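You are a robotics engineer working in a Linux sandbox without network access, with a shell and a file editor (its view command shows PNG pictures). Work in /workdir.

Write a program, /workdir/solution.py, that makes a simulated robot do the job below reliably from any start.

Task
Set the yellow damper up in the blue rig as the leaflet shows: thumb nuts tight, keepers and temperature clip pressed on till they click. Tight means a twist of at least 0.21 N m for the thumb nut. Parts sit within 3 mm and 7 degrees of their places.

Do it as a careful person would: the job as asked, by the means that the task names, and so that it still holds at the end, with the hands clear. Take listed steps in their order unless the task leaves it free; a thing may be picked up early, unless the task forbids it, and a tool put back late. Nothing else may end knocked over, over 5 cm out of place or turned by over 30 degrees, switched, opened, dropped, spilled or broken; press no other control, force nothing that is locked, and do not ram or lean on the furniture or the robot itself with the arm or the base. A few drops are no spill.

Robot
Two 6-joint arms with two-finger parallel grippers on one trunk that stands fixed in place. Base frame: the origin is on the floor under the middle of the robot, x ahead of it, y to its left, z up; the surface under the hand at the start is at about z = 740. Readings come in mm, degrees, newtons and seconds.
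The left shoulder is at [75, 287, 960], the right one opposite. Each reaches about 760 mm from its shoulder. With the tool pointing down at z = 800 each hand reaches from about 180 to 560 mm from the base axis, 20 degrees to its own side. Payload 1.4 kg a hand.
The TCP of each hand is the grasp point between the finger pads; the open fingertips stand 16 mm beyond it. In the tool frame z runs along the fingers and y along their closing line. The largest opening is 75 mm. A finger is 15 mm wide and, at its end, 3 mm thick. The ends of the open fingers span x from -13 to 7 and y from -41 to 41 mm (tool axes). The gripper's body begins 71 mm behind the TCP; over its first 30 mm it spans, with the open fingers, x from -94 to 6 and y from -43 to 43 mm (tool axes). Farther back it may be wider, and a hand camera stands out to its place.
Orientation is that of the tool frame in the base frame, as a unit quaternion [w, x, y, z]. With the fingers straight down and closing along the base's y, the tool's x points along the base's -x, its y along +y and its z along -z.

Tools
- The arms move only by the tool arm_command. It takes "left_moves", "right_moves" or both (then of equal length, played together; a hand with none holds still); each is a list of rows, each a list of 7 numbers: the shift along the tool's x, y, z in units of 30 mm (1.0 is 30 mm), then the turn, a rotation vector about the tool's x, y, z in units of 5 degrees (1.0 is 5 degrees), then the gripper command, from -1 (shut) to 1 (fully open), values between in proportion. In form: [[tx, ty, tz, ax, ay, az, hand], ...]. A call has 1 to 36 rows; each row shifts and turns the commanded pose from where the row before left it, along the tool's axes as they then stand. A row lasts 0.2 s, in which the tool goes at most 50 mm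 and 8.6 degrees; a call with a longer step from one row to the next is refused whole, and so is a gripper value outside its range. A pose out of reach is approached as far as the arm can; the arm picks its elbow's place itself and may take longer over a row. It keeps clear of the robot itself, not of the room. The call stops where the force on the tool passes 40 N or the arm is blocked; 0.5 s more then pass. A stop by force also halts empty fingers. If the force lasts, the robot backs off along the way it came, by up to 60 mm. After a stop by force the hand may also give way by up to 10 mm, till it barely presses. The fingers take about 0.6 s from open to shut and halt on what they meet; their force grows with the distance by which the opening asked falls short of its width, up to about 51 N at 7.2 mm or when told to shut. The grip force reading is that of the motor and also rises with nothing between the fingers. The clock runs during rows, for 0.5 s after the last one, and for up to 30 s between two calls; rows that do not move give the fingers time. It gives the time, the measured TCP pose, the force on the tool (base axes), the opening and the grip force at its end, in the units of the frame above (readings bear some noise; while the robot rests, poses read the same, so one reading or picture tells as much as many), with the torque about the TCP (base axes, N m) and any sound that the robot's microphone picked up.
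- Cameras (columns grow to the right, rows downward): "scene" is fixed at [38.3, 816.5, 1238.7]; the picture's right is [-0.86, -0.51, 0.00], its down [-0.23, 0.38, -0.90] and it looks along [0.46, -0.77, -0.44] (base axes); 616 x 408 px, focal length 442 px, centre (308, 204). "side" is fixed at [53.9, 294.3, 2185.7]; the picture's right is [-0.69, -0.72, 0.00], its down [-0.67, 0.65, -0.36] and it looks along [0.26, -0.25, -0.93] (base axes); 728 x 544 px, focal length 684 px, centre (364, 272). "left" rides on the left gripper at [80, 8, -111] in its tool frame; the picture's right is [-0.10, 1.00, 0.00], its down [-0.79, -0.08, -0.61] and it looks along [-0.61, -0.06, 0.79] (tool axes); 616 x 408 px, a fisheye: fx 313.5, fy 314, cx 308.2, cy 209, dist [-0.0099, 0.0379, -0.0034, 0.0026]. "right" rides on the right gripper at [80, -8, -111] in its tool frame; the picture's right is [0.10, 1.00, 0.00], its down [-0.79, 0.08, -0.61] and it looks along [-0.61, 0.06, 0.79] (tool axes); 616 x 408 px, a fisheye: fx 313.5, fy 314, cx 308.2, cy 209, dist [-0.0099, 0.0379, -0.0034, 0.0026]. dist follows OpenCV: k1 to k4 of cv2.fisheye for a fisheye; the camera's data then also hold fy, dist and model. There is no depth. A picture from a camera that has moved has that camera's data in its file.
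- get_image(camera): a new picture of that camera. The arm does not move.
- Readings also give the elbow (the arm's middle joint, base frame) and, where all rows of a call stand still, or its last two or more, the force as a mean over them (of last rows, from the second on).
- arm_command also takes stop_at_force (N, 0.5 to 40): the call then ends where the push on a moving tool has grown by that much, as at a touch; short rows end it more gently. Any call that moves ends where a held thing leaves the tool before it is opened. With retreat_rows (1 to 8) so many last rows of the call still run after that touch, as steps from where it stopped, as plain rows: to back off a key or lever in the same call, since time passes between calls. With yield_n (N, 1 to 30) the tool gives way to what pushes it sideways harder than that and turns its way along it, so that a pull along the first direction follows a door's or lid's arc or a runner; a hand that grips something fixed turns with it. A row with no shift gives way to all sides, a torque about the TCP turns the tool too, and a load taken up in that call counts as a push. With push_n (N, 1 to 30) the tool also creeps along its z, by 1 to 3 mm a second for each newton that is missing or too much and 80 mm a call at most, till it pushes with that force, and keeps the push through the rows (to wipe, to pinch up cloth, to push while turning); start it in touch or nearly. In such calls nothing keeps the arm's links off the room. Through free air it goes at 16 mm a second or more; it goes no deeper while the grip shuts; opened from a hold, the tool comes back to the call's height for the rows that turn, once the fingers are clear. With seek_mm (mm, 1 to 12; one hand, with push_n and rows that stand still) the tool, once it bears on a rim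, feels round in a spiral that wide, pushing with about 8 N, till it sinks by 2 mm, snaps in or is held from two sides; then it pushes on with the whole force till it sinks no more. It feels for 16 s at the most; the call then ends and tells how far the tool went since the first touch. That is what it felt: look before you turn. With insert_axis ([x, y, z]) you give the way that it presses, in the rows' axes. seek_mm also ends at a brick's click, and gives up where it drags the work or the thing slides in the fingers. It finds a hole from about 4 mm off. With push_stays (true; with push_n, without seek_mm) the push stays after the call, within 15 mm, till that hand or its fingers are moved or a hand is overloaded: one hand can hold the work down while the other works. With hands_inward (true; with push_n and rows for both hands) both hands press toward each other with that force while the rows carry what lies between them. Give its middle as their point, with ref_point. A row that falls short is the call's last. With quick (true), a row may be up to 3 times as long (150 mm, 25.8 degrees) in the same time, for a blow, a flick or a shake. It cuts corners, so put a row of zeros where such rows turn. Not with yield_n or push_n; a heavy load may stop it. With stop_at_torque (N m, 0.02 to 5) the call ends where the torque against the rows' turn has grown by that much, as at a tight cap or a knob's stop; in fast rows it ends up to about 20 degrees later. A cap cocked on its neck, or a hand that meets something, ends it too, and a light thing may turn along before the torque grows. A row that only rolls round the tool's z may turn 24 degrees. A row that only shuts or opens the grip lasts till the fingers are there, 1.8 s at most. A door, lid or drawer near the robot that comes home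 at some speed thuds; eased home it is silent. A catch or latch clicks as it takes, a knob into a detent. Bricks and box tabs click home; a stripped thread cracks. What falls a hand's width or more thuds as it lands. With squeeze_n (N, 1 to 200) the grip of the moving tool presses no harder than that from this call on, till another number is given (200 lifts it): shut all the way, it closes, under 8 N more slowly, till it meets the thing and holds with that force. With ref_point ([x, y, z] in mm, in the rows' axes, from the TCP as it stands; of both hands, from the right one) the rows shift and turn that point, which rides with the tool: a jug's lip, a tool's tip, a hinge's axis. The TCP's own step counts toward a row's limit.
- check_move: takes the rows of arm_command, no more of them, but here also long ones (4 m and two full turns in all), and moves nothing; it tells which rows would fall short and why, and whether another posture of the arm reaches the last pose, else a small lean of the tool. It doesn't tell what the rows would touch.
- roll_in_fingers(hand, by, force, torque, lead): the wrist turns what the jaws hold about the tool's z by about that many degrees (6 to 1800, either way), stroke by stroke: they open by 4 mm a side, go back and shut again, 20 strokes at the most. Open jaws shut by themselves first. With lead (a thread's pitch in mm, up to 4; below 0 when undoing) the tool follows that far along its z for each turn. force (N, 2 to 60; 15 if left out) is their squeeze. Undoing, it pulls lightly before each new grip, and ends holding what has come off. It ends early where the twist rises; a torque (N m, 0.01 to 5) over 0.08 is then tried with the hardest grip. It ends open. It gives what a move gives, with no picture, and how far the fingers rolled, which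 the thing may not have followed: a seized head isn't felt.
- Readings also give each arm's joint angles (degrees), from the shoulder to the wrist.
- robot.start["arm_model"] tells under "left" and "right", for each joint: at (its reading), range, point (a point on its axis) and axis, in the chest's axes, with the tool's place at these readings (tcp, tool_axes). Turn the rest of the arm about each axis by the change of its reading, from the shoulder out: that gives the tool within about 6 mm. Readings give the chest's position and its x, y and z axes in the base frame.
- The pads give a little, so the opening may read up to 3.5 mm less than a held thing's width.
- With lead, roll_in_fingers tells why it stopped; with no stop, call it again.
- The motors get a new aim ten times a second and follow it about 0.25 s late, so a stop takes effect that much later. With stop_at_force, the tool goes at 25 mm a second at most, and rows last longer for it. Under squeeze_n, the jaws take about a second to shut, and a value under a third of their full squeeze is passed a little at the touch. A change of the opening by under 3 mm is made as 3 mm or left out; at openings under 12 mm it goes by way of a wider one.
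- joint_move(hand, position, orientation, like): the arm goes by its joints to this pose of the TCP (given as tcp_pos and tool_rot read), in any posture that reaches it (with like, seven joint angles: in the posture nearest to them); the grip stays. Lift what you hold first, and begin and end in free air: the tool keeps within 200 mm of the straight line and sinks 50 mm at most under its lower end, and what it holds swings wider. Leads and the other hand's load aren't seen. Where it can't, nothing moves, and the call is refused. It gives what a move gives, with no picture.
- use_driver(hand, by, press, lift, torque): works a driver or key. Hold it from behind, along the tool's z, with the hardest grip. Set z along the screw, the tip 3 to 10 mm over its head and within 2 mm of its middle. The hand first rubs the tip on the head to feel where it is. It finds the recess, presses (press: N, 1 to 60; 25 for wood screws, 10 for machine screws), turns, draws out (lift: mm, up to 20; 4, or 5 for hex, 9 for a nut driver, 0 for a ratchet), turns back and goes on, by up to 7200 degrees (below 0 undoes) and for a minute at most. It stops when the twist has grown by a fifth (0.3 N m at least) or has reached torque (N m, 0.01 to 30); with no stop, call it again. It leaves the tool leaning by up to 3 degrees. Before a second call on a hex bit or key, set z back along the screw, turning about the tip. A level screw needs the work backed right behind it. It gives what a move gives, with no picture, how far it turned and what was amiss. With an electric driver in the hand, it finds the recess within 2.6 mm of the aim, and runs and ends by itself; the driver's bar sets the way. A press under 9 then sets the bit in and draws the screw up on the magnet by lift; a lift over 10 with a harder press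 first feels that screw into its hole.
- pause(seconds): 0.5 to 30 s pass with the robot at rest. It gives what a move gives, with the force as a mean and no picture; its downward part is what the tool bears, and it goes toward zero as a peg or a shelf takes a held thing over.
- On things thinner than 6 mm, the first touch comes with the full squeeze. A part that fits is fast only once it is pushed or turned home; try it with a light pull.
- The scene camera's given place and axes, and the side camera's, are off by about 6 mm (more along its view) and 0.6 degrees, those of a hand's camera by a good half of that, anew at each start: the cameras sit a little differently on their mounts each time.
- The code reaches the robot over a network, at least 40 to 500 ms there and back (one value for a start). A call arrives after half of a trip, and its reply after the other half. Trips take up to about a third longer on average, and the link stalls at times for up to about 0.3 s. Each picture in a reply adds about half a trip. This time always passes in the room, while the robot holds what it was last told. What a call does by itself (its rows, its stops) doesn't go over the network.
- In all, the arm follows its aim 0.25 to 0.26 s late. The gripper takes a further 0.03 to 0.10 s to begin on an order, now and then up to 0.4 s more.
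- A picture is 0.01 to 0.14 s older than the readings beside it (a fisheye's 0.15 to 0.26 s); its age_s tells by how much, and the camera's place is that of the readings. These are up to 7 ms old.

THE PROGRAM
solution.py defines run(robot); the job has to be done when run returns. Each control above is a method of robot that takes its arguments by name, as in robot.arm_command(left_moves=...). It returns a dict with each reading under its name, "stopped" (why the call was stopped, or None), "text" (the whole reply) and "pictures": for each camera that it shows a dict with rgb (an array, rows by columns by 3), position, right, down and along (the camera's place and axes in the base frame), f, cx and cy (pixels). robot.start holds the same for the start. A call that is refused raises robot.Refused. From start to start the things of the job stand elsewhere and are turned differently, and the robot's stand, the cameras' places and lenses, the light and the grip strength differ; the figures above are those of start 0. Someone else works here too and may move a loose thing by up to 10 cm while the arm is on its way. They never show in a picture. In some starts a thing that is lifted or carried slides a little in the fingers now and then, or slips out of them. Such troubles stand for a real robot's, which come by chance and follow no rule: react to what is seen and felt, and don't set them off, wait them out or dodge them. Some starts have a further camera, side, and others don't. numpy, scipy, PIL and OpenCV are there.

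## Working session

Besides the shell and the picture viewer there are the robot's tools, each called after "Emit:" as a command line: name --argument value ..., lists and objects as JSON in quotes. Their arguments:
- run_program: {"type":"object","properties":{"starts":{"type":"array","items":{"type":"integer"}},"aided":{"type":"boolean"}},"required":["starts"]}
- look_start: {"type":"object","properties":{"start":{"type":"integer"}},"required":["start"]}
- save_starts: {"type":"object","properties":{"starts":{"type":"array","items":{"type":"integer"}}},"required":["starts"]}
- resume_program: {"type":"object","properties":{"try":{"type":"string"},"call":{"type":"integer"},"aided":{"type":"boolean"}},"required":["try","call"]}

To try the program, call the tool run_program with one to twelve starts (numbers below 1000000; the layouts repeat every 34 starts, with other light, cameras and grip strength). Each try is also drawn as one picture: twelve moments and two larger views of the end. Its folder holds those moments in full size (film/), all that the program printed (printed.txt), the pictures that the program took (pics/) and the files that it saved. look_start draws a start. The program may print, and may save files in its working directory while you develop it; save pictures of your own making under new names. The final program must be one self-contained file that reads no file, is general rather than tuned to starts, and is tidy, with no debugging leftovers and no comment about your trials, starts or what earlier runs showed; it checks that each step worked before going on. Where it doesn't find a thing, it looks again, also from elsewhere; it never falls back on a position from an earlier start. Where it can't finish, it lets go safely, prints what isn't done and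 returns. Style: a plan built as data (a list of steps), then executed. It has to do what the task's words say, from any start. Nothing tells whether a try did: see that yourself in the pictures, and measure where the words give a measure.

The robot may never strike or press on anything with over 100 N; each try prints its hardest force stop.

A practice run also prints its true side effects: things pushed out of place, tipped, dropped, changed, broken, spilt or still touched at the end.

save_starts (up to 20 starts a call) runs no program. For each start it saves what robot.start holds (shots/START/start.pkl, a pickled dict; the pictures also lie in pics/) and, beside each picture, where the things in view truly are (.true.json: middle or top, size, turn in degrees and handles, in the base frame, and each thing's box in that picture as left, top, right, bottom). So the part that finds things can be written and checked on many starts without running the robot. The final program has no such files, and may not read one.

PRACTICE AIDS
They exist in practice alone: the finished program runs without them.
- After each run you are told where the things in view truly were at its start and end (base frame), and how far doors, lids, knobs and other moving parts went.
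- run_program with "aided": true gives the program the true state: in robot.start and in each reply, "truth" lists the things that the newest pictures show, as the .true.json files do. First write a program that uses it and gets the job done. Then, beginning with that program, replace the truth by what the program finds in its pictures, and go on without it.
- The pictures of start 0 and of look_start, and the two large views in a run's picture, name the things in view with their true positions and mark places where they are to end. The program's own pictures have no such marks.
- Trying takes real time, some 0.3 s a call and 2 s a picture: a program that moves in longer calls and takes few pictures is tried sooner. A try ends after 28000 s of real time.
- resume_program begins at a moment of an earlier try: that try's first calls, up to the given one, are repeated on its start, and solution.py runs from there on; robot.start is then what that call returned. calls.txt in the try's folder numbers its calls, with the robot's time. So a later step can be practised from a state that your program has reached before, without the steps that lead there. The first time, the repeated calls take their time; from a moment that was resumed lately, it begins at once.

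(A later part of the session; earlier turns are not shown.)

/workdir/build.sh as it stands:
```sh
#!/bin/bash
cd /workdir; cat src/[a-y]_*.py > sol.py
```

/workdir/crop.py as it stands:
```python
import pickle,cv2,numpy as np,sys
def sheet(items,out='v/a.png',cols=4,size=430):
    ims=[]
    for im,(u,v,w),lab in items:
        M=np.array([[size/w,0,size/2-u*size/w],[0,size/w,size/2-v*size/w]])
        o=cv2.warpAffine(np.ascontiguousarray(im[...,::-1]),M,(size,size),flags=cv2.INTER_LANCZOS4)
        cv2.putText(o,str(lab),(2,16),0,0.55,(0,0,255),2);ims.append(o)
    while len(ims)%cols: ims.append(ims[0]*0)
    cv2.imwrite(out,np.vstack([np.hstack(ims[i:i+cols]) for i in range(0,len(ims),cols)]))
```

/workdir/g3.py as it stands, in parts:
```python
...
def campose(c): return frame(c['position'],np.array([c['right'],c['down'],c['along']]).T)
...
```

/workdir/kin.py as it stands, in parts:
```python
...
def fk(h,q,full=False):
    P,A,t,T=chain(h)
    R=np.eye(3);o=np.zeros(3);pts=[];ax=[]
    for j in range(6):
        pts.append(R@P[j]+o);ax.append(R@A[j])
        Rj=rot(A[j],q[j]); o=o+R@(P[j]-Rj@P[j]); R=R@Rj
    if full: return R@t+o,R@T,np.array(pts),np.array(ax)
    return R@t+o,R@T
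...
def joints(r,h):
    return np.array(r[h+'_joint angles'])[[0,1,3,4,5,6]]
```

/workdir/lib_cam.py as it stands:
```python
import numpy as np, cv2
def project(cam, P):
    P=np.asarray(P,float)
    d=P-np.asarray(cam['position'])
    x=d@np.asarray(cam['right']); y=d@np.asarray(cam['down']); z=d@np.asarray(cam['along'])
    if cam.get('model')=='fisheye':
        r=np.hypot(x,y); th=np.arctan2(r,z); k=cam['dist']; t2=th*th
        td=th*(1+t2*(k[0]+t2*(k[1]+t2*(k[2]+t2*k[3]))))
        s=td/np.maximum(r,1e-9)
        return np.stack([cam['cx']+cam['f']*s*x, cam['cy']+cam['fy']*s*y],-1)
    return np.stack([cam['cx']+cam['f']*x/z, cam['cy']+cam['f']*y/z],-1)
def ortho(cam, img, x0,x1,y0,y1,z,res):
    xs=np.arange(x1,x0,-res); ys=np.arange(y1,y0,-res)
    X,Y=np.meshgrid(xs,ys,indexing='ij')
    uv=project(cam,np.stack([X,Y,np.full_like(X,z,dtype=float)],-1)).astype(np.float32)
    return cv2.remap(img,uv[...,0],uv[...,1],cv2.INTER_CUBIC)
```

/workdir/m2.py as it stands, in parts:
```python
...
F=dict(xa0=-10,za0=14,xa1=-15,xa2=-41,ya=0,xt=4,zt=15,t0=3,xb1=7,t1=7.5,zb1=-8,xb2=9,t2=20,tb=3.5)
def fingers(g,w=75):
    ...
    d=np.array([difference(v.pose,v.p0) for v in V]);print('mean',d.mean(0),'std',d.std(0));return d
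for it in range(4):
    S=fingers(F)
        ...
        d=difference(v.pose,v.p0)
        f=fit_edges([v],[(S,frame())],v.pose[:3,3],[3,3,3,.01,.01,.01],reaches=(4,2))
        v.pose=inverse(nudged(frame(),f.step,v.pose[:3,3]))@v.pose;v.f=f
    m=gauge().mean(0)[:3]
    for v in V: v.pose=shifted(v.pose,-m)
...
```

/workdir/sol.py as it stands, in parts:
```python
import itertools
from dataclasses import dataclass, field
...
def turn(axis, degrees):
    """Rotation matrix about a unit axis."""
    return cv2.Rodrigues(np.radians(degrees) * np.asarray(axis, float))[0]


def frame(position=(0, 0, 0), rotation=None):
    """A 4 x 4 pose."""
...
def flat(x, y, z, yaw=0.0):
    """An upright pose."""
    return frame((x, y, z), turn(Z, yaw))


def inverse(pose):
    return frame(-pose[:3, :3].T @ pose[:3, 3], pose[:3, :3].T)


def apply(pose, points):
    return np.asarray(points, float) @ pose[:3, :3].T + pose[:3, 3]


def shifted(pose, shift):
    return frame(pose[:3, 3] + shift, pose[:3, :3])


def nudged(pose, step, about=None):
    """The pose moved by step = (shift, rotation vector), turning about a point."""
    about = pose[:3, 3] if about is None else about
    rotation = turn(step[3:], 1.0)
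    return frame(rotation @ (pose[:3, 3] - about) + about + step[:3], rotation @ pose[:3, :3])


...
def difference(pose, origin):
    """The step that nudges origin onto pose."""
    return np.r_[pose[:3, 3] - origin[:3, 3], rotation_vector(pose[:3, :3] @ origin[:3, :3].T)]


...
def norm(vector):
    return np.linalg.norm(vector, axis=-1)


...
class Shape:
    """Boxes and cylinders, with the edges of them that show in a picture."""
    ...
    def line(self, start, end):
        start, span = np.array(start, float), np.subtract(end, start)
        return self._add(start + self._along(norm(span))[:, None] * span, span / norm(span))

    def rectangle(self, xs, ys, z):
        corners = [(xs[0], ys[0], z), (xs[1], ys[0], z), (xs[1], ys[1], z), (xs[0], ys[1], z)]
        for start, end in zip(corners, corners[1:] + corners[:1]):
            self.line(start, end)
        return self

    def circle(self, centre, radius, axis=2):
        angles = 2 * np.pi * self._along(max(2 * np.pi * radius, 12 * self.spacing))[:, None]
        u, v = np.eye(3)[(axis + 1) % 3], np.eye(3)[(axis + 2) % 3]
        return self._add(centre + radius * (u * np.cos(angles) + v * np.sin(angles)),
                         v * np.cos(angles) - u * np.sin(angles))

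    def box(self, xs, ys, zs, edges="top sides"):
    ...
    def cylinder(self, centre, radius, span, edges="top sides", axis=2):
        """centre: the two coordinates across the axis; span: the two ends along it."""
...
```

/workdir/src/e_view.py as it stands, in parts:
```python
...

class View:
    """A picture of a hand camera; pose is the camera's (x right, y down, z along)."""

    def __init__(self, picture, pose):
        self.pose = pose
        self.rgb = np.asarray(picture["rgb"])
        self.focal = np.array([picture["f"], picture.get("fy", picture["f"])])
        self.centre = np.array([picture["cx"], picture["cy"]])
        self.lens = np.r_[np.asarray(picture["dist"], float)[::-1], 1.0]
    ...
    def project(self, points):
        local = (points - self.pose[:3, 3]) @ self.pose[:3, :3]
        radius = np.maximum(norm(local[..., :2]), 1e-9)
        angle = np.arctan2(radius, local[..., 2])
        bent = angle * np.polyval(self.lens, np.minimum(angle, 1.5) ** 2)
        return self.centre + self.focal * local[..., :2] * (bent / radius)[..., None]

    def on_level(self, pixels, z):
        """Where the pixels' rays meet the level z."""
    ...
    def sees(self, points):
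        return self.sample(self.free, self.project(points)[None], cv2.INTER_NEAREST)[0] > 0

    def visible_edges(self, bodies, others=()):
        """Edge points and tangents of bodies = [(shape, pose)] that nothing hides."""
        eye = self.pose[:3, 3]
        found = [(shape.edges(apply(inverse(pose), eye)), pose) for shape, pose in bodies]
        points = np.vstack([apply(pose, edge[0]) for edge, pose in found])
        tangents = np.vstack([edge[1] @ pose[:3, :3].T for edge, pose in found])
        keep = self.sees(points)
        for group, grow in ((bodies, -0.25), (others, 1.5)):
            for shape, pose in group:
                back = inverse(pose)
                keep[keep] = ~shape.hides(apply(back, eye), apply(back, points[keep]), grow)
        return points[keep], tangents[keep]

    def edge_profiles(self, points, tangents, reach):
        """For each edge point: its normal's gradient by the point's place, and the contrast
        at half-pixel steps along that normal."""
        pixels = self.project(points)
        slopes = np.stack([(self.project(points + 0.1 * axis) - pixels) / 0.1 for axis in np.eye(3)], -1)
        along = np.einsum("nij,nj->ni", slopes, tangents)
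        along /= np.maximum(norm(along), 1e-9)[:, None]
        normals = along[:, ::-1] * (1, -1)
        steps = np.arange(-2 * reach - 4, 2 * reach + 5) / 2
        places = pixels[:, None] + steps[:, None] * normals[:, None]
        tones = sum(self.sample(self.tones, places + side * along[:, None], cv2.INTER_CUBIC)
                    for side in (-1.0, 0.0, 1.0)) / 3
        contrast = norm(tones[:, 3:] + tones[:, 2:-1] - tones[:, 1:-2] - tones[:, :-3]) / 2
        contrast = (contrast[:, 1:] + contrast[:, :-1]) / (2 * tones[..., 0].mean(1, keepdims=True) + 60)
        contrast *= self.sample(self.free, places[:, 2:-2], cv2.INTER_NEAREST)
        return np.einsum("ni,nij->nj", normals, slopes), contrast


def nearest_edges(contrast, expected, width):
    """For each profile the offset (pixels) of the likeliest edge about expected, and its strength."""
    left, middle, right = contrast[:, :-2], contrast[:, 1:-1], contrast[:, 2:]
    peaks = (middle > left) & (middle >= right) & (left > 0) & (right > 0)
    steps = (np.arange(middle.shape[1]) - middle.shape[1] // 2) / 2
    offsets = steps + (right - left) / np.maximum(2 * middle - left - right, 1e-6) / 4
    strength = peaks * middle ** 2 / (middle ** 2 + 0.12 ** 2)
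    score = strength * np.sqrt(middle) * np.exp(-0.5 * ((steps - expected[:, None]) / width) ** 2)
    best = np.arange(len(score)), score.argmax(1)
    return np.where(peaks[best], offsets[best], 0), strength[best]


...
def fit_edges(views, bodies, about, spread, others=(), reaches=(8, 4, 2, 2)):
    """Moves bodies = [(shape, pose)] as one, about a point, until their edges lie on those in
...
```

View /workdir/v/a.png

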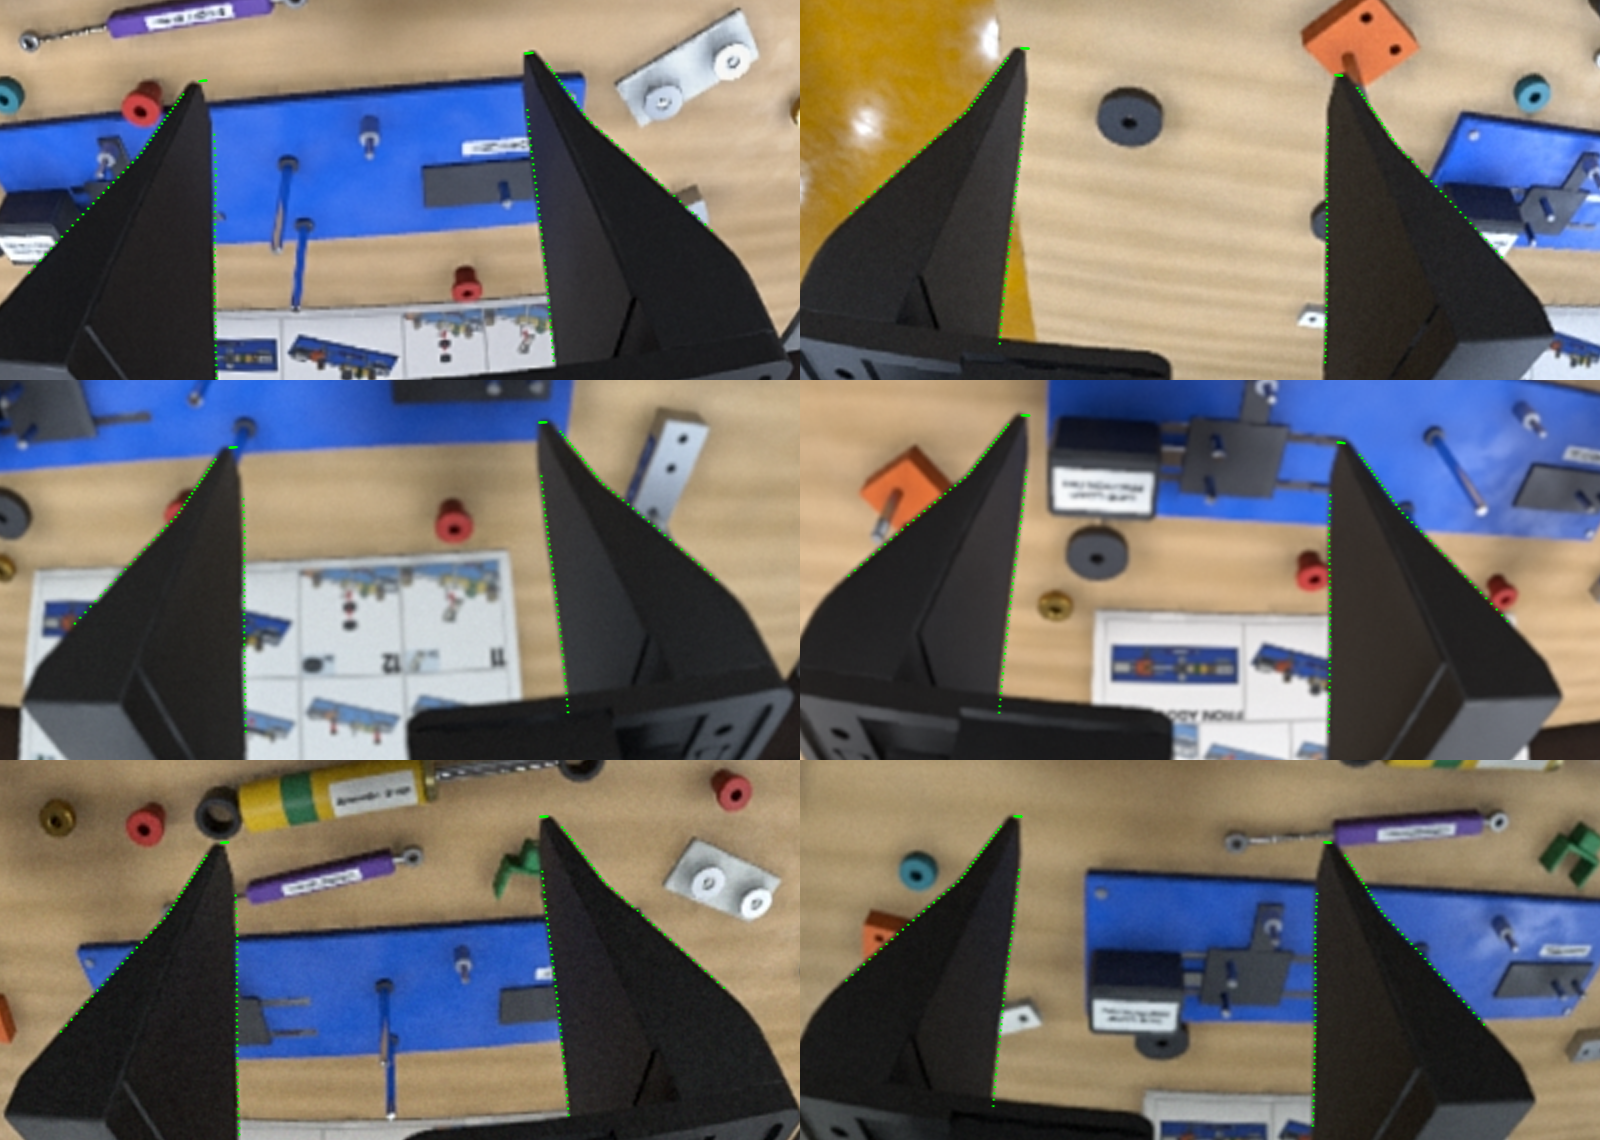

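```bash
cd /workdir; sed -i 's/m=gauge().mean(0)\[:3\]/m=gauge().mean(0)[:3]*(1,0,1)/; s/\[3,3,3,.01,.01,.01\],reaches=(4,2)/[3,3,3,.001,.001,.001],reaches=(4,2)/; s/for it in range(4)/for it in range(7)/' m2.py; OMP_NUM_THREADS=1 python m2.py | grep -E "support|mean" | tail -4
cat > t0.py <<'E'
from g3 import *
from crop import sheet
L=pickle.load(open('runs/006_start0/log.pkl','rb'))
it=[]
for i in list(range(26,30))+list(range(73,77))+list(range(43,47)):
    c=L[i];v=View(c,campose(c))
    P={'load cell':(594,312,765),'crosshead block':(373,-368,765),'clip':None}[c['tag']]
    if P is None:
        t=v.tones;m=(t[...,1]<-30)&(t[...,2]>0);u=np.argwhere(m).mean(0)[::-1]
    else: u=v.project(np.array([P],float))[0]
    it.append((c['rgb'],(u[0],u[1],200 if P else 130),i))
sheet(it,cols=4,size=460)
E
python t0.py
```

```text
mean [ 0.    0.32 -0.01 -0.01 -0.    0.  ] std [3.05 2.37 3.37 0.03 0.01 0.01]
support 0.844 xa0=-6.83(0.30) xa1=-14.48(0.17) xa2=-41.96(0.16) ya=0.43(0.03) zt=18.71(0.04) xb1=7.72(0.13) t1=6.69(0.09) zb1=-13.65(0.23) xb2=7.41(0.17) t2=20.11(0.20) tb=3.71(0.03)
mean [ 0.    0.32 -0.01 -0.01 -0.    0.  ] std [3.06 2.37 3.37 0.03 0.01 0.02]
support 0.845 xa0=-7.15(0.29) xa1=-14.74(0.17) xa2=-42.22(0.16) ya=0.49(0.03) zt=18.70(0.04) xb1=7.59(0.13) t1=6.77(0.09) zb1=-13.48(0.23) xb2=7.35(0.17) t2=20.18(0.20) tb=3.71(0.03)
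```

View /workdir/v/a.png

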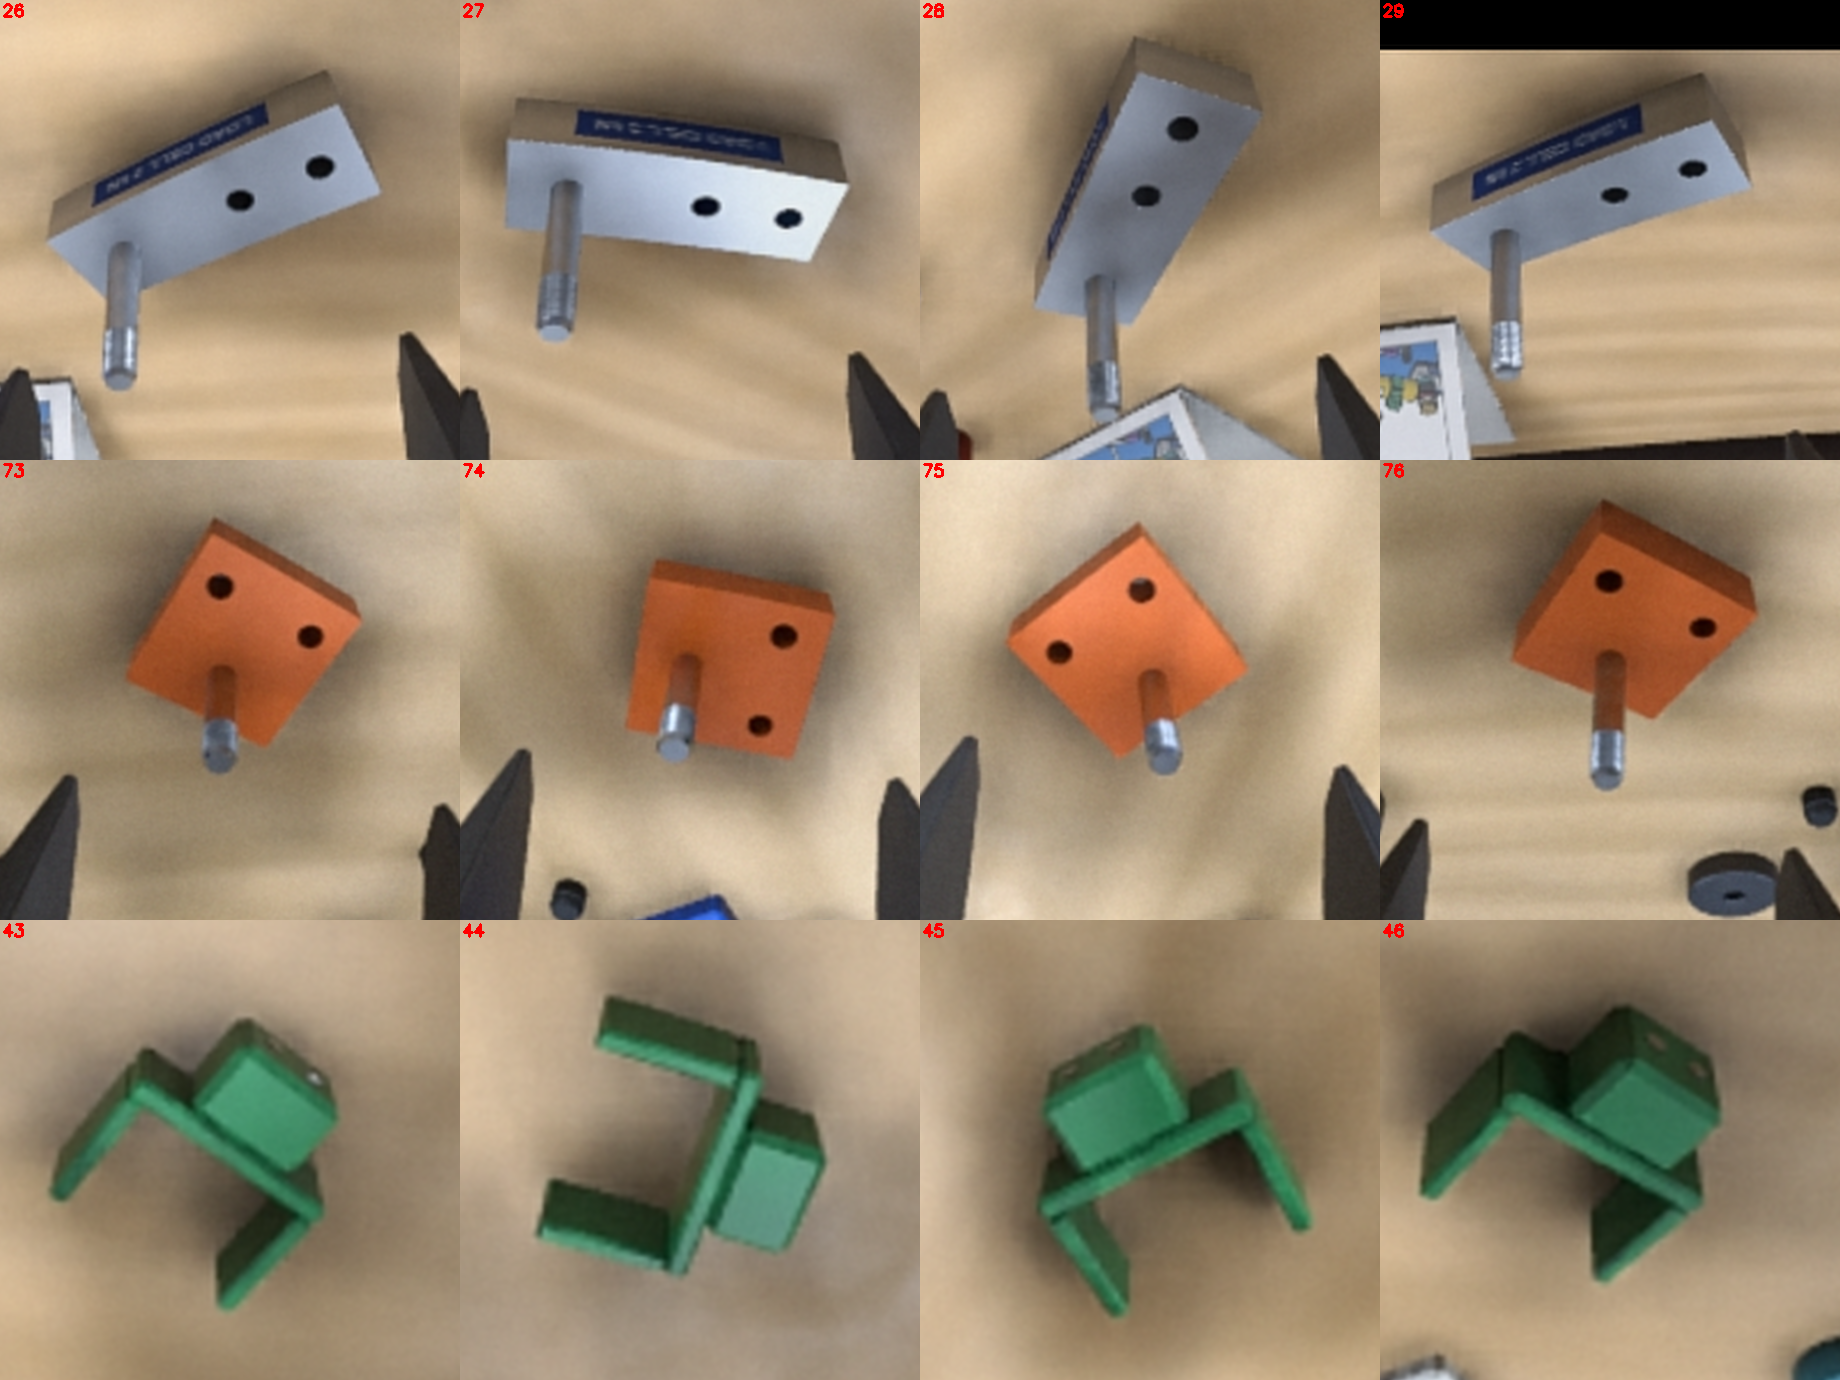

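```bash
cd /workdir; cat runs/007_start6/printed.txt | cut -c1-900
python - <<'E'
import json,glob,numpy as np,pickle,cv2
from lib_cam import *
out=[]
for s in range(34):
    st=pickle.load(open(f'shots/{s}/start.pkl','rb'))
    T={}
    for f in glob.glob(f'shots/{s}/pics/*.true.json'):
        for t in json.load(open(f))['things']: T[(t['name'],tuple(t['centre']))]=t
    out.append(len(T))
print(out)
print(set(k for k in st if k!='pictures'))
E
```

```text
1 74.9 74.9 0.0
0.6 60.2 60.2 0.1
0.2 45.1 45.1 0.1
-0.2 30.1 30.1 0.1
-0.6 15.0 15.0 0.0
-1 0.0 0.0 44.0
13 right cmd [ 280. -440.  860.] err [-0.6 -1.3 -3. ] [ 0.23  1.38 -0.46] F [3.1, -1.4, -0.7] w 0.0 None
14 right cmd [ 280. -440.  785.] err [ 1.1 -2.   4.7] [-0.57 -0.11 -0.46] F [0.4, 0.4, 1.4] w 0.0 None
15 right cmd [ 280. -440.  730.] err [ 1.7 -3.  26.4] [-0.69 -0.11 -0.46] F [0.1, 1.0, 5.0] w 0.0 stopped in row 16 (right hand): the force on the tool changed by as much as was asked; the commanded pose now lies on the row's line, as far along as the tool got
time_s: 97.3
left_tcp_pos: [330.7, 326.8, 856.4]
left_tool_rot: [-0.136, -0.003, 0.991, -0.003]
left_ft_force: [0.5, -0.5, -1.2]
left_wrist_torque: [0.0, 0.0, 0.01]
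left_grip_width: 0.0
left_finger_force: 43.4
left_joint angles: [-4.5, 30.2, 0.0, 99.9, 65.4, 90.8, -4.1]
left_elbow: [212.0, 312.1, 1188.0]
right_tcp_pos: [281.7, -443.0, 756.4]
right_tool_rot: [0.001, 0.004, 1.0, -0.006]
right_ft_force: [0.1, 1.0, 5.0]
right_wrist_torque: [0.01, -0.04, 0.0]
right_grip_width: 0.0
right_finger_force: 44.7
right_joint angles: [-28.1, 27.7, 0.0, 127.4, 24.5, 90.6, -27.7]
right_elbow: [186.1, -366.9, 1193.9]
right joints allow a turn about the tool's z of: [150.0, -90.0]
chest position: [-0.1, 0.2, 
[281.7, -443.0, 756.5] [0.0, 0.004, 1.0, -0.006] [0.0, -0.1, 2.0] None
[276.9, -439.9, 780.8] [-0.008, 0.003, 1.0, -0.002] [-0.1, 0.6, -1.1] None
[285.4, -444.0, 761.0] [0.004, 0.003, 1.0, -0.008] [-1.0, -0.7, 1.9] None
[285.6, -444.4, 755.6] [0.003, 0.003, 1.0, -0.008] [-2.3, 2.2, 16.9] None
[285.6, -444.5, 755.6] [0.003, 0.003, 1.0, -0.008] [-1.8, 1.0, 15.8] None
[277.9, -440.0, 790.4] [-0.009, 0.003, 1.0, -0.002] [0.2, -0.4, -1.4] None
every row is in reach
[280.7, -442.3, 822.5] 109.6 0.0, -0.2]
right_wrist_torque: [-0.03, -0.01, -0.03]
right_grip_width: 0.0
right_finger_force: 44.0
right_joint angles: [-28.0, 16.8, 0.0, 123.5, 39.3, 90.5, -27.6]
right_elbow: [145.0, -345.0, 1212.9]
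chest position: [-0.1, 0.1, 959.9]
chest axes: [[1.0, 0.0, 0.0], [0.0, 1.0, 0.0], [0.0, 0.0, 1.0]]
[16, 16, 16, 16, 16, 16, 16, 16, 16, 16, 16, 16, 16, 16, 16, 16, 16, 16, 16, 16, 16, 16, 16, 16, 16, 16, 16, 16, 16, 16, 16, 16, 16, 16]
{'left_ft_force', 'right_wrist_torque', 'arm_model', 'right_ft_force', 'time_s', 'left_tcp_pos', 'right_tcp_pos', 'left_wrist_torque', 'right_tool_rot', 'left_finger_force', 'chest position', 'stopped', 'left_tool_rot', 'left_grip_width', 'chest axes', 'left_elbow', 'right_finger_force', 'right_grip_width', 'left_joint angles', 'right_joint angles', 'right_elbow', 'text'}
```

```bash
cd /workdir; cat > src/b_arm.py <<'E'
# ---------------------------------------------------------------- arm kinematics

SIDES = {"left": 1.0, "right": -1.0}
LOWEST = np.array([-148.0, -88.0, 13.8, -88.0, 2.0, -118.0])
HIGHEST = np.array([173.0, 118.0, 175.0, 88.0, 178.0, 118.0])
UPPER_ARM, FOREARM, FOREARM_BEND, WRIST_LINK = 264.0, np.hypot(245, 60), np.arctan2(60, 245), 74.0
WRIST_IN_TOOL = np.array([-44.0, 0.0, -166.3])


def dot(first, second):
    return (first * second).sum(-1, keepdims=True)


def shoulder(side):
    return np.array([60.0, 300.0 * side, 960.0])


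def skeleton(side, joints):
    """For joint angles (..., 6): the tool's poses, a point on each joint's axis, and those axes."""
    q1, q2, q3, q4, q5, q6 = np.moveaxis(np.radians(joints)[..., None], -2, 0)
    out = X * np.cos(q1) - side * Y * np.sin(q1)
    across = np.cross(Z, out)

    def raised(angle):
        return out * np.sin(angle) + Z * np.cos(angle)

    base = shoulder(side) + 20 * out
    elbow = base + UPPER_ARM * raised(q2)
    cuff = elbow + FOREARM * raised(q2 + q3 - FOREARM_BEND)
    link, back = raised(q2 + q3 + q4), raised(q2 + q3 + q4 + np.pi / 2)
    wrist = cuff + WRIST_LINK * link
    z = link * np.sin(q5) - side * across * np.cos(q5)
    x = back * np.cos(q6) - side * np.cross(z, back) * np.sin(q6)
    poses = np.zeros(x.shape[:-1] + (4, 4))
    poses[..., :3, :] = np.stack([x, np.cross(z, x), z, wrist - WRIST_IN_TOOL[0] * x - WRIST_IN_TOOL[2] * z], -1)
    poses[..., 3, 3] = 1
    return (poses, np.stack([base - 20 * out, base, elbow, cuff, wrist, wrist], -2),
            np.stack([0 * out - side * Z, across, across, across, -side * back, -side * z], -2))


def forward(side, joints):
    return skeleton(side, joints)[0]


def backward(side, poses):
    """Joint angles for tool poses (..., 4, 4). Out of reach, the elbow comes out overstretched."""
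    x, z = poses[..., :3, 0], poses[..., :3, 2]
    reach = poses[..., :3, 3] + WRIST_IN_TOOL[0] * x + WRIST_IN_TOOL[2] * z - shoulder(side)
    radius = norm(reach[..., :2])[..., None]
    out = reach * (1, 1, 0) / radius
    pitch = np.arctan2(dot(z, out), z[..., 2:]) % (2 * np.pi)
    q5 = np.arccos(np.clip(-side * dot(z, np.cross(Z, out)), -1, 1))
    far, high = radius - 20 - WRIST_LINK * np.sin(pitch), reach[..., 2:] - WRIST_LINK * np.cos(pitch)
    cosine = (far ** 2 + high ** 2 - UPPER_ARM ** 2 - FOREARM ** 2) / (2 * UPPER_ARM * FOREARM)
    bend = np.arccos(np.clip(cosine, -1, 1)) - np.maximum(cosine - 1, 0)
    q2 = np.arctan2(far, high) - np.arctan2(FOREARM * np.sin(bend), UPPER_ARM + FOREARM * np.cos(bend))
    q3 = bend + FOREARM_BEND
    back = out * np.cos(pitch) - Z * np.sin(pitch)
    q6 = -side * np.arctan2(dot(np.cross(back, x), z), dot(back, x))
    q1 = -side * np.arctan2(out[..., 1:2], out[..., :1])
    return np.degrees(np.concatenate([q1, q2, q3, pitch - q2 - q3, q5, q6], -1))


def slack(joints):
    """Degrees to the nearest joint limit; the elbow counts half, as it is stiffest near straight."""
    room = np.minimum(joints - LOWEST, HIGHEST - joints)
    room[..., 2] = np.minimum((joints[..., 2] - LOWEST[2] - 8) / 2, HIGHEST[2] - joints[..., 2])
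    return room.min(-1)


def gravity_torques(side, joints):
    """About what each joint bears of the arm's own weight (N m)."""
    poses, points, axes = skeleton(side, joints)
    centres = [(points[..., j, :] + points[..., j + 1, :]) / 2 for j in (1, 2, 3)]
    centres += [points[..., 4, :] + along * poses[..., :3, 2] for along in (20, 80)]
    torques = np.zeros(np.shape(joints))
    for last, (mass, centre) in enumerate(zip((1.4, 1.0, 0.45, 0.4, 0.7), centres), 2):
        moments = np.cross(centre[..., None, :] - points, -9.81e-3 * mass * Z)
        torques[..., :last] += dot(moments, axes)[..., :last, 0]
    return torques


def pointing(yaw=0.0, pitch=0.0):
    """Tool rotation: fingers down, then swung by pitch toward the heading yaw."""
    return turn(Z, yaw) @ turn(Y, -pitch) @ np.diag([-1.0, 1.0, -1.0])


def heading(side, position):
    """The direction from the shoulder to a place."""
    offset = np.asarray(position)[:2] - shoulder(side)[:2]
    return np.degrees(np.arctan2(offset[1], offset[0]))


E
cat > t0.py <<'E'
import os;os.system('./build.sh')
from sol import *
import kin,c1x
rng=np.random.default_rng(0)
for h,s in SIDES.items():
    Q=rng.uniform([-60,0,30,-60,40,-100],[60,80,120,60,140,100],(50,6))
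    T=forward(s,Q)
    print(max(np.abs(T[i]-frame(*kin.fk(h,Q[i]))).max() for i in range(50)),np.abs(backward(s,T)-Q).max(),max(np.abs(gravity_torques(s,Q)[i]-c1x.torques(h,Q[i])).max() for i in range(50)),np.abs(gravity_torques(s,Q[0])-gravity_torques(s,Q)[0]).max())
E
(echo "import kin,numpy as np"; sed -n '/^def torques/,/^    return/p' c1.py) > c1x.py; python t0.py
```

```text
6.821210263296962e-13 360.00000000000017 8.881784197001252e-15 0.0
6.821210263296962e-13 1.3500311979441904e-13 8.881784197001252e-15 0.0
```

```bash
cd /workdir; python - <<'E'
import re
s=open('src/e_view.py').read()
old=s[s.index('class View:'):s.index('    def visible_edges')]
new='''TONES = np.array([[0.25, 1, 0.5], [0.5, -1, 0.5], [0.25, 0, -1]], np.float32)  # light, red, yellow


def given_camera_pose(picture):
    axes = np.array([picture["right"], picture["down"], picture["along"]], float).T
    return frame(picture["position"], Rotation.from_matrix(axes).as_matrix())


def sample(image, pixels, how=cv2.INTER_LINEAR):
    return cv2.remap(image, pixels.astype(np.float32), None, how)


class View:
    """A picture of a hand camera; pose is the camera's (x right, y down, z along)."""

    def __init__(self, picture, pose):
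        self.pose = pose
        self.rgb = np.ascontiguousarray(picture["rgb"], np.uint8)
        self.focal = np.array([picture["f"], picture.get("fy", picture["f"])])
        self.centre = np.array([picture["cx"], picture["cy"]])
        self.lens = np.r_[np.asarray(picture["dist"], float)[::-1], 1.0]
        self.free = np.zeros(self.rgb.shape[:2], np.uint8)
        self.free[4:-4, 4:-4] = 1

    def project(self, points):
        local = (points - self.pose[:3, 3]) @ self.pose[:3, :3]
        radius = np.maximum(norm(local[..., :2]), 1e-9)
        angle = np.arctan2(radius, local[..., 2])
        bent = angle * np.polyval(self.lens, np.minimum(angle, 1.5) ** 2)
        return self.centre + self.focal * local[..., :2] * (bent / radius)[..., None]

    def rays(self, pixels):
        """The pixels' directions in the camera's axes."""
        offset = (np.asarray(pixels, float) - self.centre) / self.focal
        bent = np.maximum(norm(offset), 1e-9)
        angle = bent
        for _ in range(8):
            angle = bent / np.polyval(self.lens, angle ** 2)
        return np.concatenate([offset * (np.sin(angle) / bent)[..., None], np.cos(angle)[..., None]], -1)

    def blank_out(self, points, margin):
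        """Marks what the points' hull covers as not showing the scene."""
        hull = cv2.convexHull(self.project(points).round().astype(np.int32))
        cv2.fillPoly(self.free, [hull], 0)
        cv2.polylines(self.free, [hull], True, 0, 2 * margin + 1)

    def sees(self, points):
        return sample(self.free, self.project(points)[None], cv2.INTER_NEAREST)[0] > 0

'''
s=s.replace(old,new)
s=s.replace('''        tones = sum(self.sample(self.tones, places + side * along[:, None], cv2.INTER_CUBIC)
                    for side in (-1.0, 0.0, 1.0)) / 3
''','''        tones = sum(sample(self.rgb, places + side * along[:, None], cv2.INTER_CUBIC) @ TONES
                    for side in (-1.0, 0.0, 1.0)) / 3
''').replace('self.sample(','sample(')
s=s.replace('''def nearest_edges(''','''def on_level(eye, rays, z):
    """Where rays from eye meet the level z."""
    return eye + rays * ((z - eye[..., 2]) / np.minimum(rays[..., 2], -1e-3))[..., None]


def nearest_edges(''')
open('src/e_view.py','w').write(s)
E
python -c "
import pickle
print({k:round(v,2) for k,v in pickle.load(open('/workdir/v/G.pkl','rb')).items()})"
cat > src/d_models.py <<'E'
# ---------------------------------------------------------------- the rig and the hand

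TABLE = 740.0
PLATE = np.array([[-88.0, 58.0], [-243.0, 247.0]])
FULL_OPENING = 75.0


def rig_shape():
    """The rig; x = 0 is the damper's axis and z = 0 the table."""
    rig = Shape(2.5).box(*PLATE, (0, 10), "top foot")
    rig.box((-22, 22), (126, 230), (10, 16), "top foot")
    rig.box((-31, 31), (-150.5, -82), (10, 16), "top")
    rig.box((-75, -31), (-118, -98), (10, 16), "top")
    rig.box((-28, 28), (-243, -163), (10, 59), "")
    rig.rectangle((-39.6, -27.2), (157, 218), 10).rectangle((-15.2, 15.2), (-233, -172.6), 60)
    rig.spacing = 1.2
    for x, y in itertools.product((-76, 46), (-231, 235)):
        rig.circle((x, y, 14), 4)
    for dowel in ((0, 214), (0, 188), (17, -131), (-17, -131)):
        rig.cylinder(dowel, 3.8, (16, 39), "")
    for post in ((34, 27), (-34, 27)):
        rig.cylinder(post, 3.7, (16, 98), "").cylinder(post, 8, (10, 16), "top")
    for stud in ((-66, 92), (-66, -108)):
        rig.cylinder(stud, 6.7, (10, 30.6), "top").cylinder(stud, 2.8, (30.6, 47.5), "")
    return rig


def finger_outlines():
    """The open fingers' outlines as their camera sees them, in the tool frame."""
    fingers = Shape(1.5)
    for side in (-1, 1):
        for outline in ([(-7.2, 0.5, 14), (-14.7, 0.5, 7), (-42.2, 0.5, -35)],
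                        [(6, 3.7, 11), (7.6, 6.8, -13.5), (7.4, 20.2, -45)]):
            corners = [(x, side * (FULL_OPENING / 2 + y), z) for x, y, z in outline]
            for start, end in zip(corners, corners[1:]):
                fingers.line(start, end)
    fingers.spacing = 0.25
    for side in (-1, 1):
        fingers.line((4, side * 38.0, 18.7), (4, side * 40.0, 18.7))
    return fingers


def finger_pieces(opening):
    """Corners of the convex pieces of the fingers and of their rack, in the tool frame."""
    levels = [(17, -8, 6, 3.5), (-13.5, -28, 8, 7), (-62, -60, 10, 27)]  # z, back, front, thickness
    pieces = [np.array([(x, side * (opening / 2 + y), z) for z, back, front, thickness in pair
                        for x in (back, front) for y in (0, thickness)])
              for pair in zip(levels, levels[1:]) for side in (-1, 1)]
    rack = itertools.product((-60, 10), np.linspace(-62, 62, 5), (-54, -100))
    return pieces + [np.array(list(rack), float)]


RIG = rig_shape()


E
cat > src/f_hand.py <<'E'
# ---------------------------------------------------------------- one hand

FRICTION = np.array([0.45, 1.3, 1.05, 0.75, 0.8, 0.65])  # how far each joint trails its command
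MOST_ROWS = 36


class Hand:
    """An arm with its gripper and camera. Poses are true ones, as far as they are calibrated;
    joint angles are as the motors read them."""

    def __init__(self, robot, name):
        self.robot, self.name, self.side = robot, name, SIDES[name]
        self.offsets, self.sag = np.zeros(6), np.zeros(6)
        self.take_readings(robot.start)
        camera = given_camera_pose(robot.start["pictures"][name])
        self.given_mount = inverse(forward(self.side, self.joints)) @ camera
        self.mount = self.given_mount
        self.aim, self.aim_is_known = self.joints, False
        self.opening = FULL_OPENING

    def take_readings(self, reply):
        w, x, y, z = reply[self.name + "_tool_rot"]
        pose = frame(reply[self.name + "_tcp_pos"], Rotation.from_quat([x, y, z, w]).as_matrix())
        self.joints = backward(self.side, pose)
        self.force = np.array(reply[self.name + "_ft_force"], float)
        self.torque = np.array(reply[self.name + "_wrist_torque"], float)
        self.width = reply[self.name + "_grip_width"]
        self.reply = reply

    def pose_at(self, joints):
        return forward(self.side, joints + self.offsets + self.sag * gravity_torques(self.side, joints))

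    def joints_for(self, poses):
        joints = backward(self.side, poses)
        return joints - self.offsets - self.sag * gravity_torques(self.side, joints - self.offsets)

    @property
    def pose(self):
        return self.pose_at(self.joints)

    def look(self):
        picture = self.robot.get_image(camera=self.name)["pictures"][self.name]
        self.joints = backward(self.side, given_camera_pose(picture) @ inverse(self.given_mount))
        view = View(picture, self.pose @ self.mount)
        view.hand, view.joints = self, self.joints
        self.hide_fingers(view)
        return view

    def hide_fingers(self, view):
        view.free[4:-4, 4:-4] = 1
        for piece in finger_pieces(self.width):
            view.blank_out(apply(view.pose @ inverse(self.mount), piece), 2)

    def fix_aim(self):
        """Gives an absolute command, so that the relative rows start from a known one."""
        if not self.aim_is_known:
            pose = forward(self.side, self.joints)
            x, y, z, w = Rotation.from_matrix(pose[:3, :3]).as_quat()
            self.aim = self.joints
            self.take_readings(self.robot.joint_move(
                hand=self.name, position=pose[:3, 3].tolist(), orientation=[w, x, y, z],
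                like=np.insert(self.joints, 2, 0).tolist()))
            self.aim_is_known = True

    def command(self, aims, hold=0, **options):
        """Plays commanded joint angles, one set a row. Returns why it stopped early, or None."""
        aims = np.vstack([self.aim, *aims])
        aims = np.vstack([aims] + [aims[-1]] * hold)
        poses = forward(self.side, aims)
        steps = [difference(inverse(start) @ end, frame()) / np.repeat((30, 5), 3)
                 for start, end in zip(poses, poses[1:])]
        rows = [step.round(6).tolist() + [2 * self.opening / FULL_OPENING - 1] for step in steps]
        for first in range(0, len(rows), MOST_ROWS):
            moves = {self.name + "_moves": rows[first:first + MOST_ROWS]}
            self.take_readings(self.robot.arm_command(**moves, **options))
            if self.reply["stopped"]:
                self.aim, self.aim_is_known = self.joints, False
                return self.reply["stopped"]
        self.aim = aims[-1]
        return None

    def follow(self, path, hold=0, **options):
        """Moves through joint angles, one set a row, leading each joint by its friction."""
        lead, previous, aims = np.clip(self.aim - self.joints, -FRICTION, FRICTION), self.joints, []
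        for joints in path:
            lead = np.clip(lead + 4 * (joints - previous), -FRICTION, FRICTION)
            aims.append(np.clip(joints + lead, LOWEST + 1, HIGHEST - 1))
            previous = joints
        return self.command(aims, hold, **options)

    def swing(self, joints, hold=0):
        """Goes to joint angles, all joints in step."""
        return self.follow(joint_path(self.side, self.joints, joints), hold)


def joint_path(side, start, end, stride=28.0, twist=5.0):
    """Evenly spaced joint angles from start to end, slower at both ends."""
    poses = forward(side, np.linspace(start, end, 9))
    steps = np.array([difference(*pair) for pair in zip(poses[1:], poses)])
    count = int(np.ceil(8 * max(norm(steps[:, :3]).max() / stride, norm(steps[:, 3:]).max() / twist)))
    pace = np.r_[0.3, 0.7, np.ones(max(count - 1, 0)), 0.7, 0.3]
    return start + (np.cumsum(pace) / pace.sum())[:, None] * (end - start)


E
cat > src/g_calibrate.py <<'E'
# ---------------------------------------------------------------- calibration on the rig

# Heading (outward from straight ahead), distance from the shoulder, height, yaw, pitch.
LOOKOUTS = [(-25, 300, 950, 0, -20), (-55, 300, 930, 20, -10), (-45, 420, 910, -30, 0),
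            (-35, 490, 900, -80, 0), (-25, 520, 890, 0, 25), (-20, 420, 920, 40, -8),
            (-10, 490, 900, -85, 10), (0, 540, 900, -20, 35), (10, 400, 930, -30, -12),
            (10, 490, 900, 80, 0), (35, 470, 910, -75, -10), (40, 400, 930, 0, -10),
            (60, 300, 930, -30, -20), (15, 270, 930, 10, -25)]


def lookout(side, outward, distance, height, yaw, pitch):
    place = shoulder(side) * (1, 1, 0) + turn(Z, side * outward) @ X * distance + Z * height
    return frame(place, pointing(side * (outward + yaw), pitch))


def calibrate_mount(hand, views):
    """Places the camera on the hand by where it shows the open fingers."""
    view = copy.copy(views[0])
    view.rgb = np.mean([other.rgb for other in views], 0).astype(np.uint8)
    view.pose, view.free = hand.given_mount, np.ones_like(view.free)
    fingers = finger_outlines()
    pixels = view.project(fingers.points)
    normals = (view.project(fingers.points + 0.1 * fingers.tangents) - pixels)[:, ::-1] * (1, -1)
    middles = view.project(np.sign(fingers.points) * (0, 39, 0) - 8 * Z)
    normals *= 2 * np.sign(dot(pixels - middles, normals)) / norm(normals)[:, None]
    shifts = np.mgrid[-30:31, -30:31].reshape(2, -1, 1).transpose(1, 2, 0)
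    light = view.rgb.max(2).astype(np.float32)
    contrast = sample(light, pixels + normals + shifts) - sample(light, pixels - normals + shifts)
    best = shifts[np.tanh(contrast / 30).mean(1).argmax(), 0]
    view.pose = shifted(view.pose, -view.pose[:3, :2] @ (best * 140 / view.focal))
    fit = fit_edges([view], [(fingers, frame())], np.zeros(3), (4, 4, 4, 0, 0, 0), reaches=(8, 4, 2, 2))
    hand.mount = shifted(view.pose, -fit.step[:3])
    for other in views:
        other.pose = hand.pose_at(other.joints) @ hand.mount
        hand.hide_fingers(other)


def plate_outline(view):
    """The picture's blue and wood pixels, and rays to where the two meet."""
    tones = cv2.GaussianBlur(view.rgb, (0, 0), 1) @ TONES
    yellow = tones[..., 2] / (tones[..., 0] + 20)
    blue = cv2.morphologyEx((yellow < -0.35) * view.free, cv2.MORPH_OPEN, np.ones((5, 5)))
    wood = cv2.morphologyEx((yellow > 0.12) * view.free, cv2.MORPH_OPEN, np.ones((5, 5)))
    rim = (blue > cv2.erode(blue, None)) & (cv2.dilate(wood, np.ones((11, 11))) > 0)
    return blue, view.rays(np.argwhere(rim)[::5, ::-1])


def rough_rig_pose(views, blues):
    cell = 10.0
    grid = np.stack(np.meshgrid(np.arange(150, 900, cell), np.arange(-700, 700, cell), TABLE, indexing="ij"), -1)
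    pixels = [view.project(grid[:, :, 0]) for view in views]
    seen = sum(sample(view.free, at).astype(float) for view, at in zip(views, pixels))
    share = sum(sample(blue, at).astype(float) for blue, at in zip(blues, pixels)) / (seen + 1)
    score = ndimage.uniform_filter(share, np.round(np.ptp(PLATE, axis=1) / cell).astype(int))
    x, y, _ = grid[np.unravel_index(score.argmax(), score.shape)][0]
    return flat(x - PLATE[0].mean(), y - PLATE[1].mean(), TABLE)


def calibrate(hands, views):
    """Fits the joints' offsets and sag, the cameras' turn and the rig's pose to the views."""
    for hand in hands:
        calibrate_mount(hand, [view for view in views if view.hand is hand])
    blues, outlines = zip(*map(plate_outline, views))
    rough = rough_rig_pose(views, blues)
    mounts = [hand.mount for hand in hands]
    mean = np.array([0, 0, 0, 0, 0, 0, 0, 0.1, 0.1, 0.5, 0.6, 0.6, 0, 0, 0, 0, 0, 0])
    spread = np.array([2, 2, 2, 2, 2, 2, 0, 0.1, 0.2, 0.4, 0.6, 1.0, 0.5, 0.3, 0.5, 0.4, 0.4, 0.4])

    def adopt(unknowns):
        for hand, mount, scaled in zip(hands, mounts, unknowns[3:].reshape(len(hands), -1)):
            hand.offsets, hand.sag, step = (mean + spread * scaled).reshape(3, 6)
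            hand.mount = nudged(mount, step, np.zeros(3))
            own = [view for view in views if view.hand is hand]
            for view, pose in zip(own, hand.pose_at(np.array([view.joints for view in own]))):
                view.pose = pose @ hand.mount
        return rough @ flat(50 * unknowns[0], 50 * unknowns[1], 0, 5 * unknowns[2])

    def outline_misses(unknowns, scale):
        back = inverse(adopt(unknowns))
        points = apply(back, np.vstack([on_level(view.pose[:3, 3], rays @ view.pose[:3, :3].T, TABLE + 7)
                                        for view, rays in zip(views, outlines)]))[:, :2]
        miss = np.maximum(PLATE[:, 0] - points, points - PLATE[:, 1]).max(1) / scale
        return np.r_[0.5 * miss / np.sqrt(1 + miss ** 2), unknowns]

    def edge_misses(unknowns, sightings):
        rig = adopt(unknowns)
        misses = [weight @ difference(seen @ inverse(view.pose) @ rig @ pivot, found @ pivot)
                  for view, seen, found, pivot, weight in sightings]
        return np.concatenate([miss / (1 + miss @ miss / 25) ** 0.25 for miss in misses] + [unknowns])

    unknowns = np.zeros(3 + len(hands) * len(mean))
    for scale in (40, 12, 4):
        unknowns = least_squares(outline_misses, unknowns, args=(scale,), max_nfev=12).x
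    for reaches in ((6, 3, 2), (3, 2)):
        rig, sightings = adopt(unknowns), []
        for view in views:
            eye = view.pose[:3, 3]
            fit = fit_edges([view], [(RIG, rig)], eye, (4, 4, 4, 1, 1, 1), reaches=reaches)
            if fit.count > 60 and fit.support > 0.35:
                found = nudged(rig, fit.step, eye)
                floor = np.diag([0.4, 0.4, 0.4, 0.08, 0.08, 0.08]) ** 2
                covariance = np.linalg.inv(fit.information + 1e-4 * np.eye(6)) + floor
                sightings.append((view, view.pose, found, inverse(found) @ frame(eye),
                                  np.linalg.cholesky(np.linalg.inv(covariance)).T))
        unknowns = least_squares(edge_misses, unknowns, args=(sightings,), max_nfev=12).x
    calibrate.last = unknowns, sightings, edge_misses(unknowns, sightings)
    return adopt(unknowns)


E
sed -i 's/^import itertools/import copy\nimport itertools/' src/a_geom.py; ./build.sh
cat > solution.py <<'E'
import sys; sys.path.insert(0,'/workdir')
from sol import *
import pickle,time
np.set_printoptions(suppress=True,precision=2,linewidth=200)
def run(robot):
    hands=[Hand(robot,n) for n in SIDES];out=[]
    for h in hands:
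        h.fix_aim()
        h.swing(backward(h.side,lookout(h.side,60,280,960,0,0)))
    for h in hands:
        for L in LOOKOUTS:
            q=backward(h.side,lookout(h.side,*L))
            s=h.swing(q,3)
            if s: print(s)
            r=robot.get_image(camera=h.name)
            out.append((h.name,q,h.aim,h.joints,r['pictures'][h.name],r.get('truth')))
        h.swing(backward(h.side,lookout(h.side,60,280,960,0,0)))
    print(h.reply['time_s'])
    pickle.dump((robot.start,out),open('survey.pkl','wb'))
E
python -c "
from sol import *
for s in (1,-1): print([round(float(slack(backward(s,lookout(s,*L)))),1) for L in LOOKOUTS])"
```

```text
{'px0': np.float64(-88.01), 'px1': np.float64(57.49), 'py0': np.float64(-243.14), 'py1': np.float64(247.02), 'pz': 10, 'ax': np.float64(22.16), 'ay0': np.float64(126.2), 'ay1': np.float64(230.28), 'az': np.float64(15.57), 'lx0': np.float64(-39.64), 'lx1': np.float64(-27.17), 'ly0': np.float64(157.07), 'ly1': np.float64(218.11), 'cx': np.float64(31.26), 'cy0': np.float64(-150.43), 'cy1': np.float64(-81.95), 'cz': np.float64(15.99), 'bx0': np.float64(-75.18), 'bx1': np.float64(-31.8), 'by0': np.float64(-118.09), 'by1': np.float64(-97.84), 'bz': np.float64(16.42), 'boltx0': np.float64(-76.06), 'boltx1': np.float64(45.96), 'bolty': np.float64(235.17), 'boltz': np.float64(14.21), 'boltr': np.float64(4.05), 'd1': np.float64(214.24), 'd2': np.float64(188.17), 'dr': np.float64(3.82), 'dz': np.float64(38.61), 'e': np.float64(17.09), 'ey': np.float64(-131.05), 'ez': np.float64(38.93), 'postx': np.float64(33.96), 'posty': 27, 'postr': np.float64(3.7), 'postz': np.float64(97.85), 'colr': np.float64(7.99), 'colz': np.float64(15.96), 'sx': np.float64(-65.99), 'sy1': np.float64(92.09), 'sy2': np.float64(-107.91), 'sr': np.float64(6.69), 'sz':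 np.float64(30.59), 'tr': np.float64(2.78), 'tz': np.float64(47.51), 'mx': np.float64(15.2), 'my0': np.float64(-233.03), 'my1': np.float64(-172.65), 'mz': np.float64(60.06), 'p0': np.float64(9.35), 'bolty0': np.float64(-230.86)}
[-4.8, 11.3, 11.0, -1.6, 20.7, -2.6, 3.6, 24.2, -8.6, -1.6, -4.8, -9.6, 2.5, -1.1]
[-4.8, 11.3, 11.0, -1.6, 20.7, -2.6, 3.6, 24.2, -8.6, -1.6, -4.8, -9.6, 2.5, -1.1]
```

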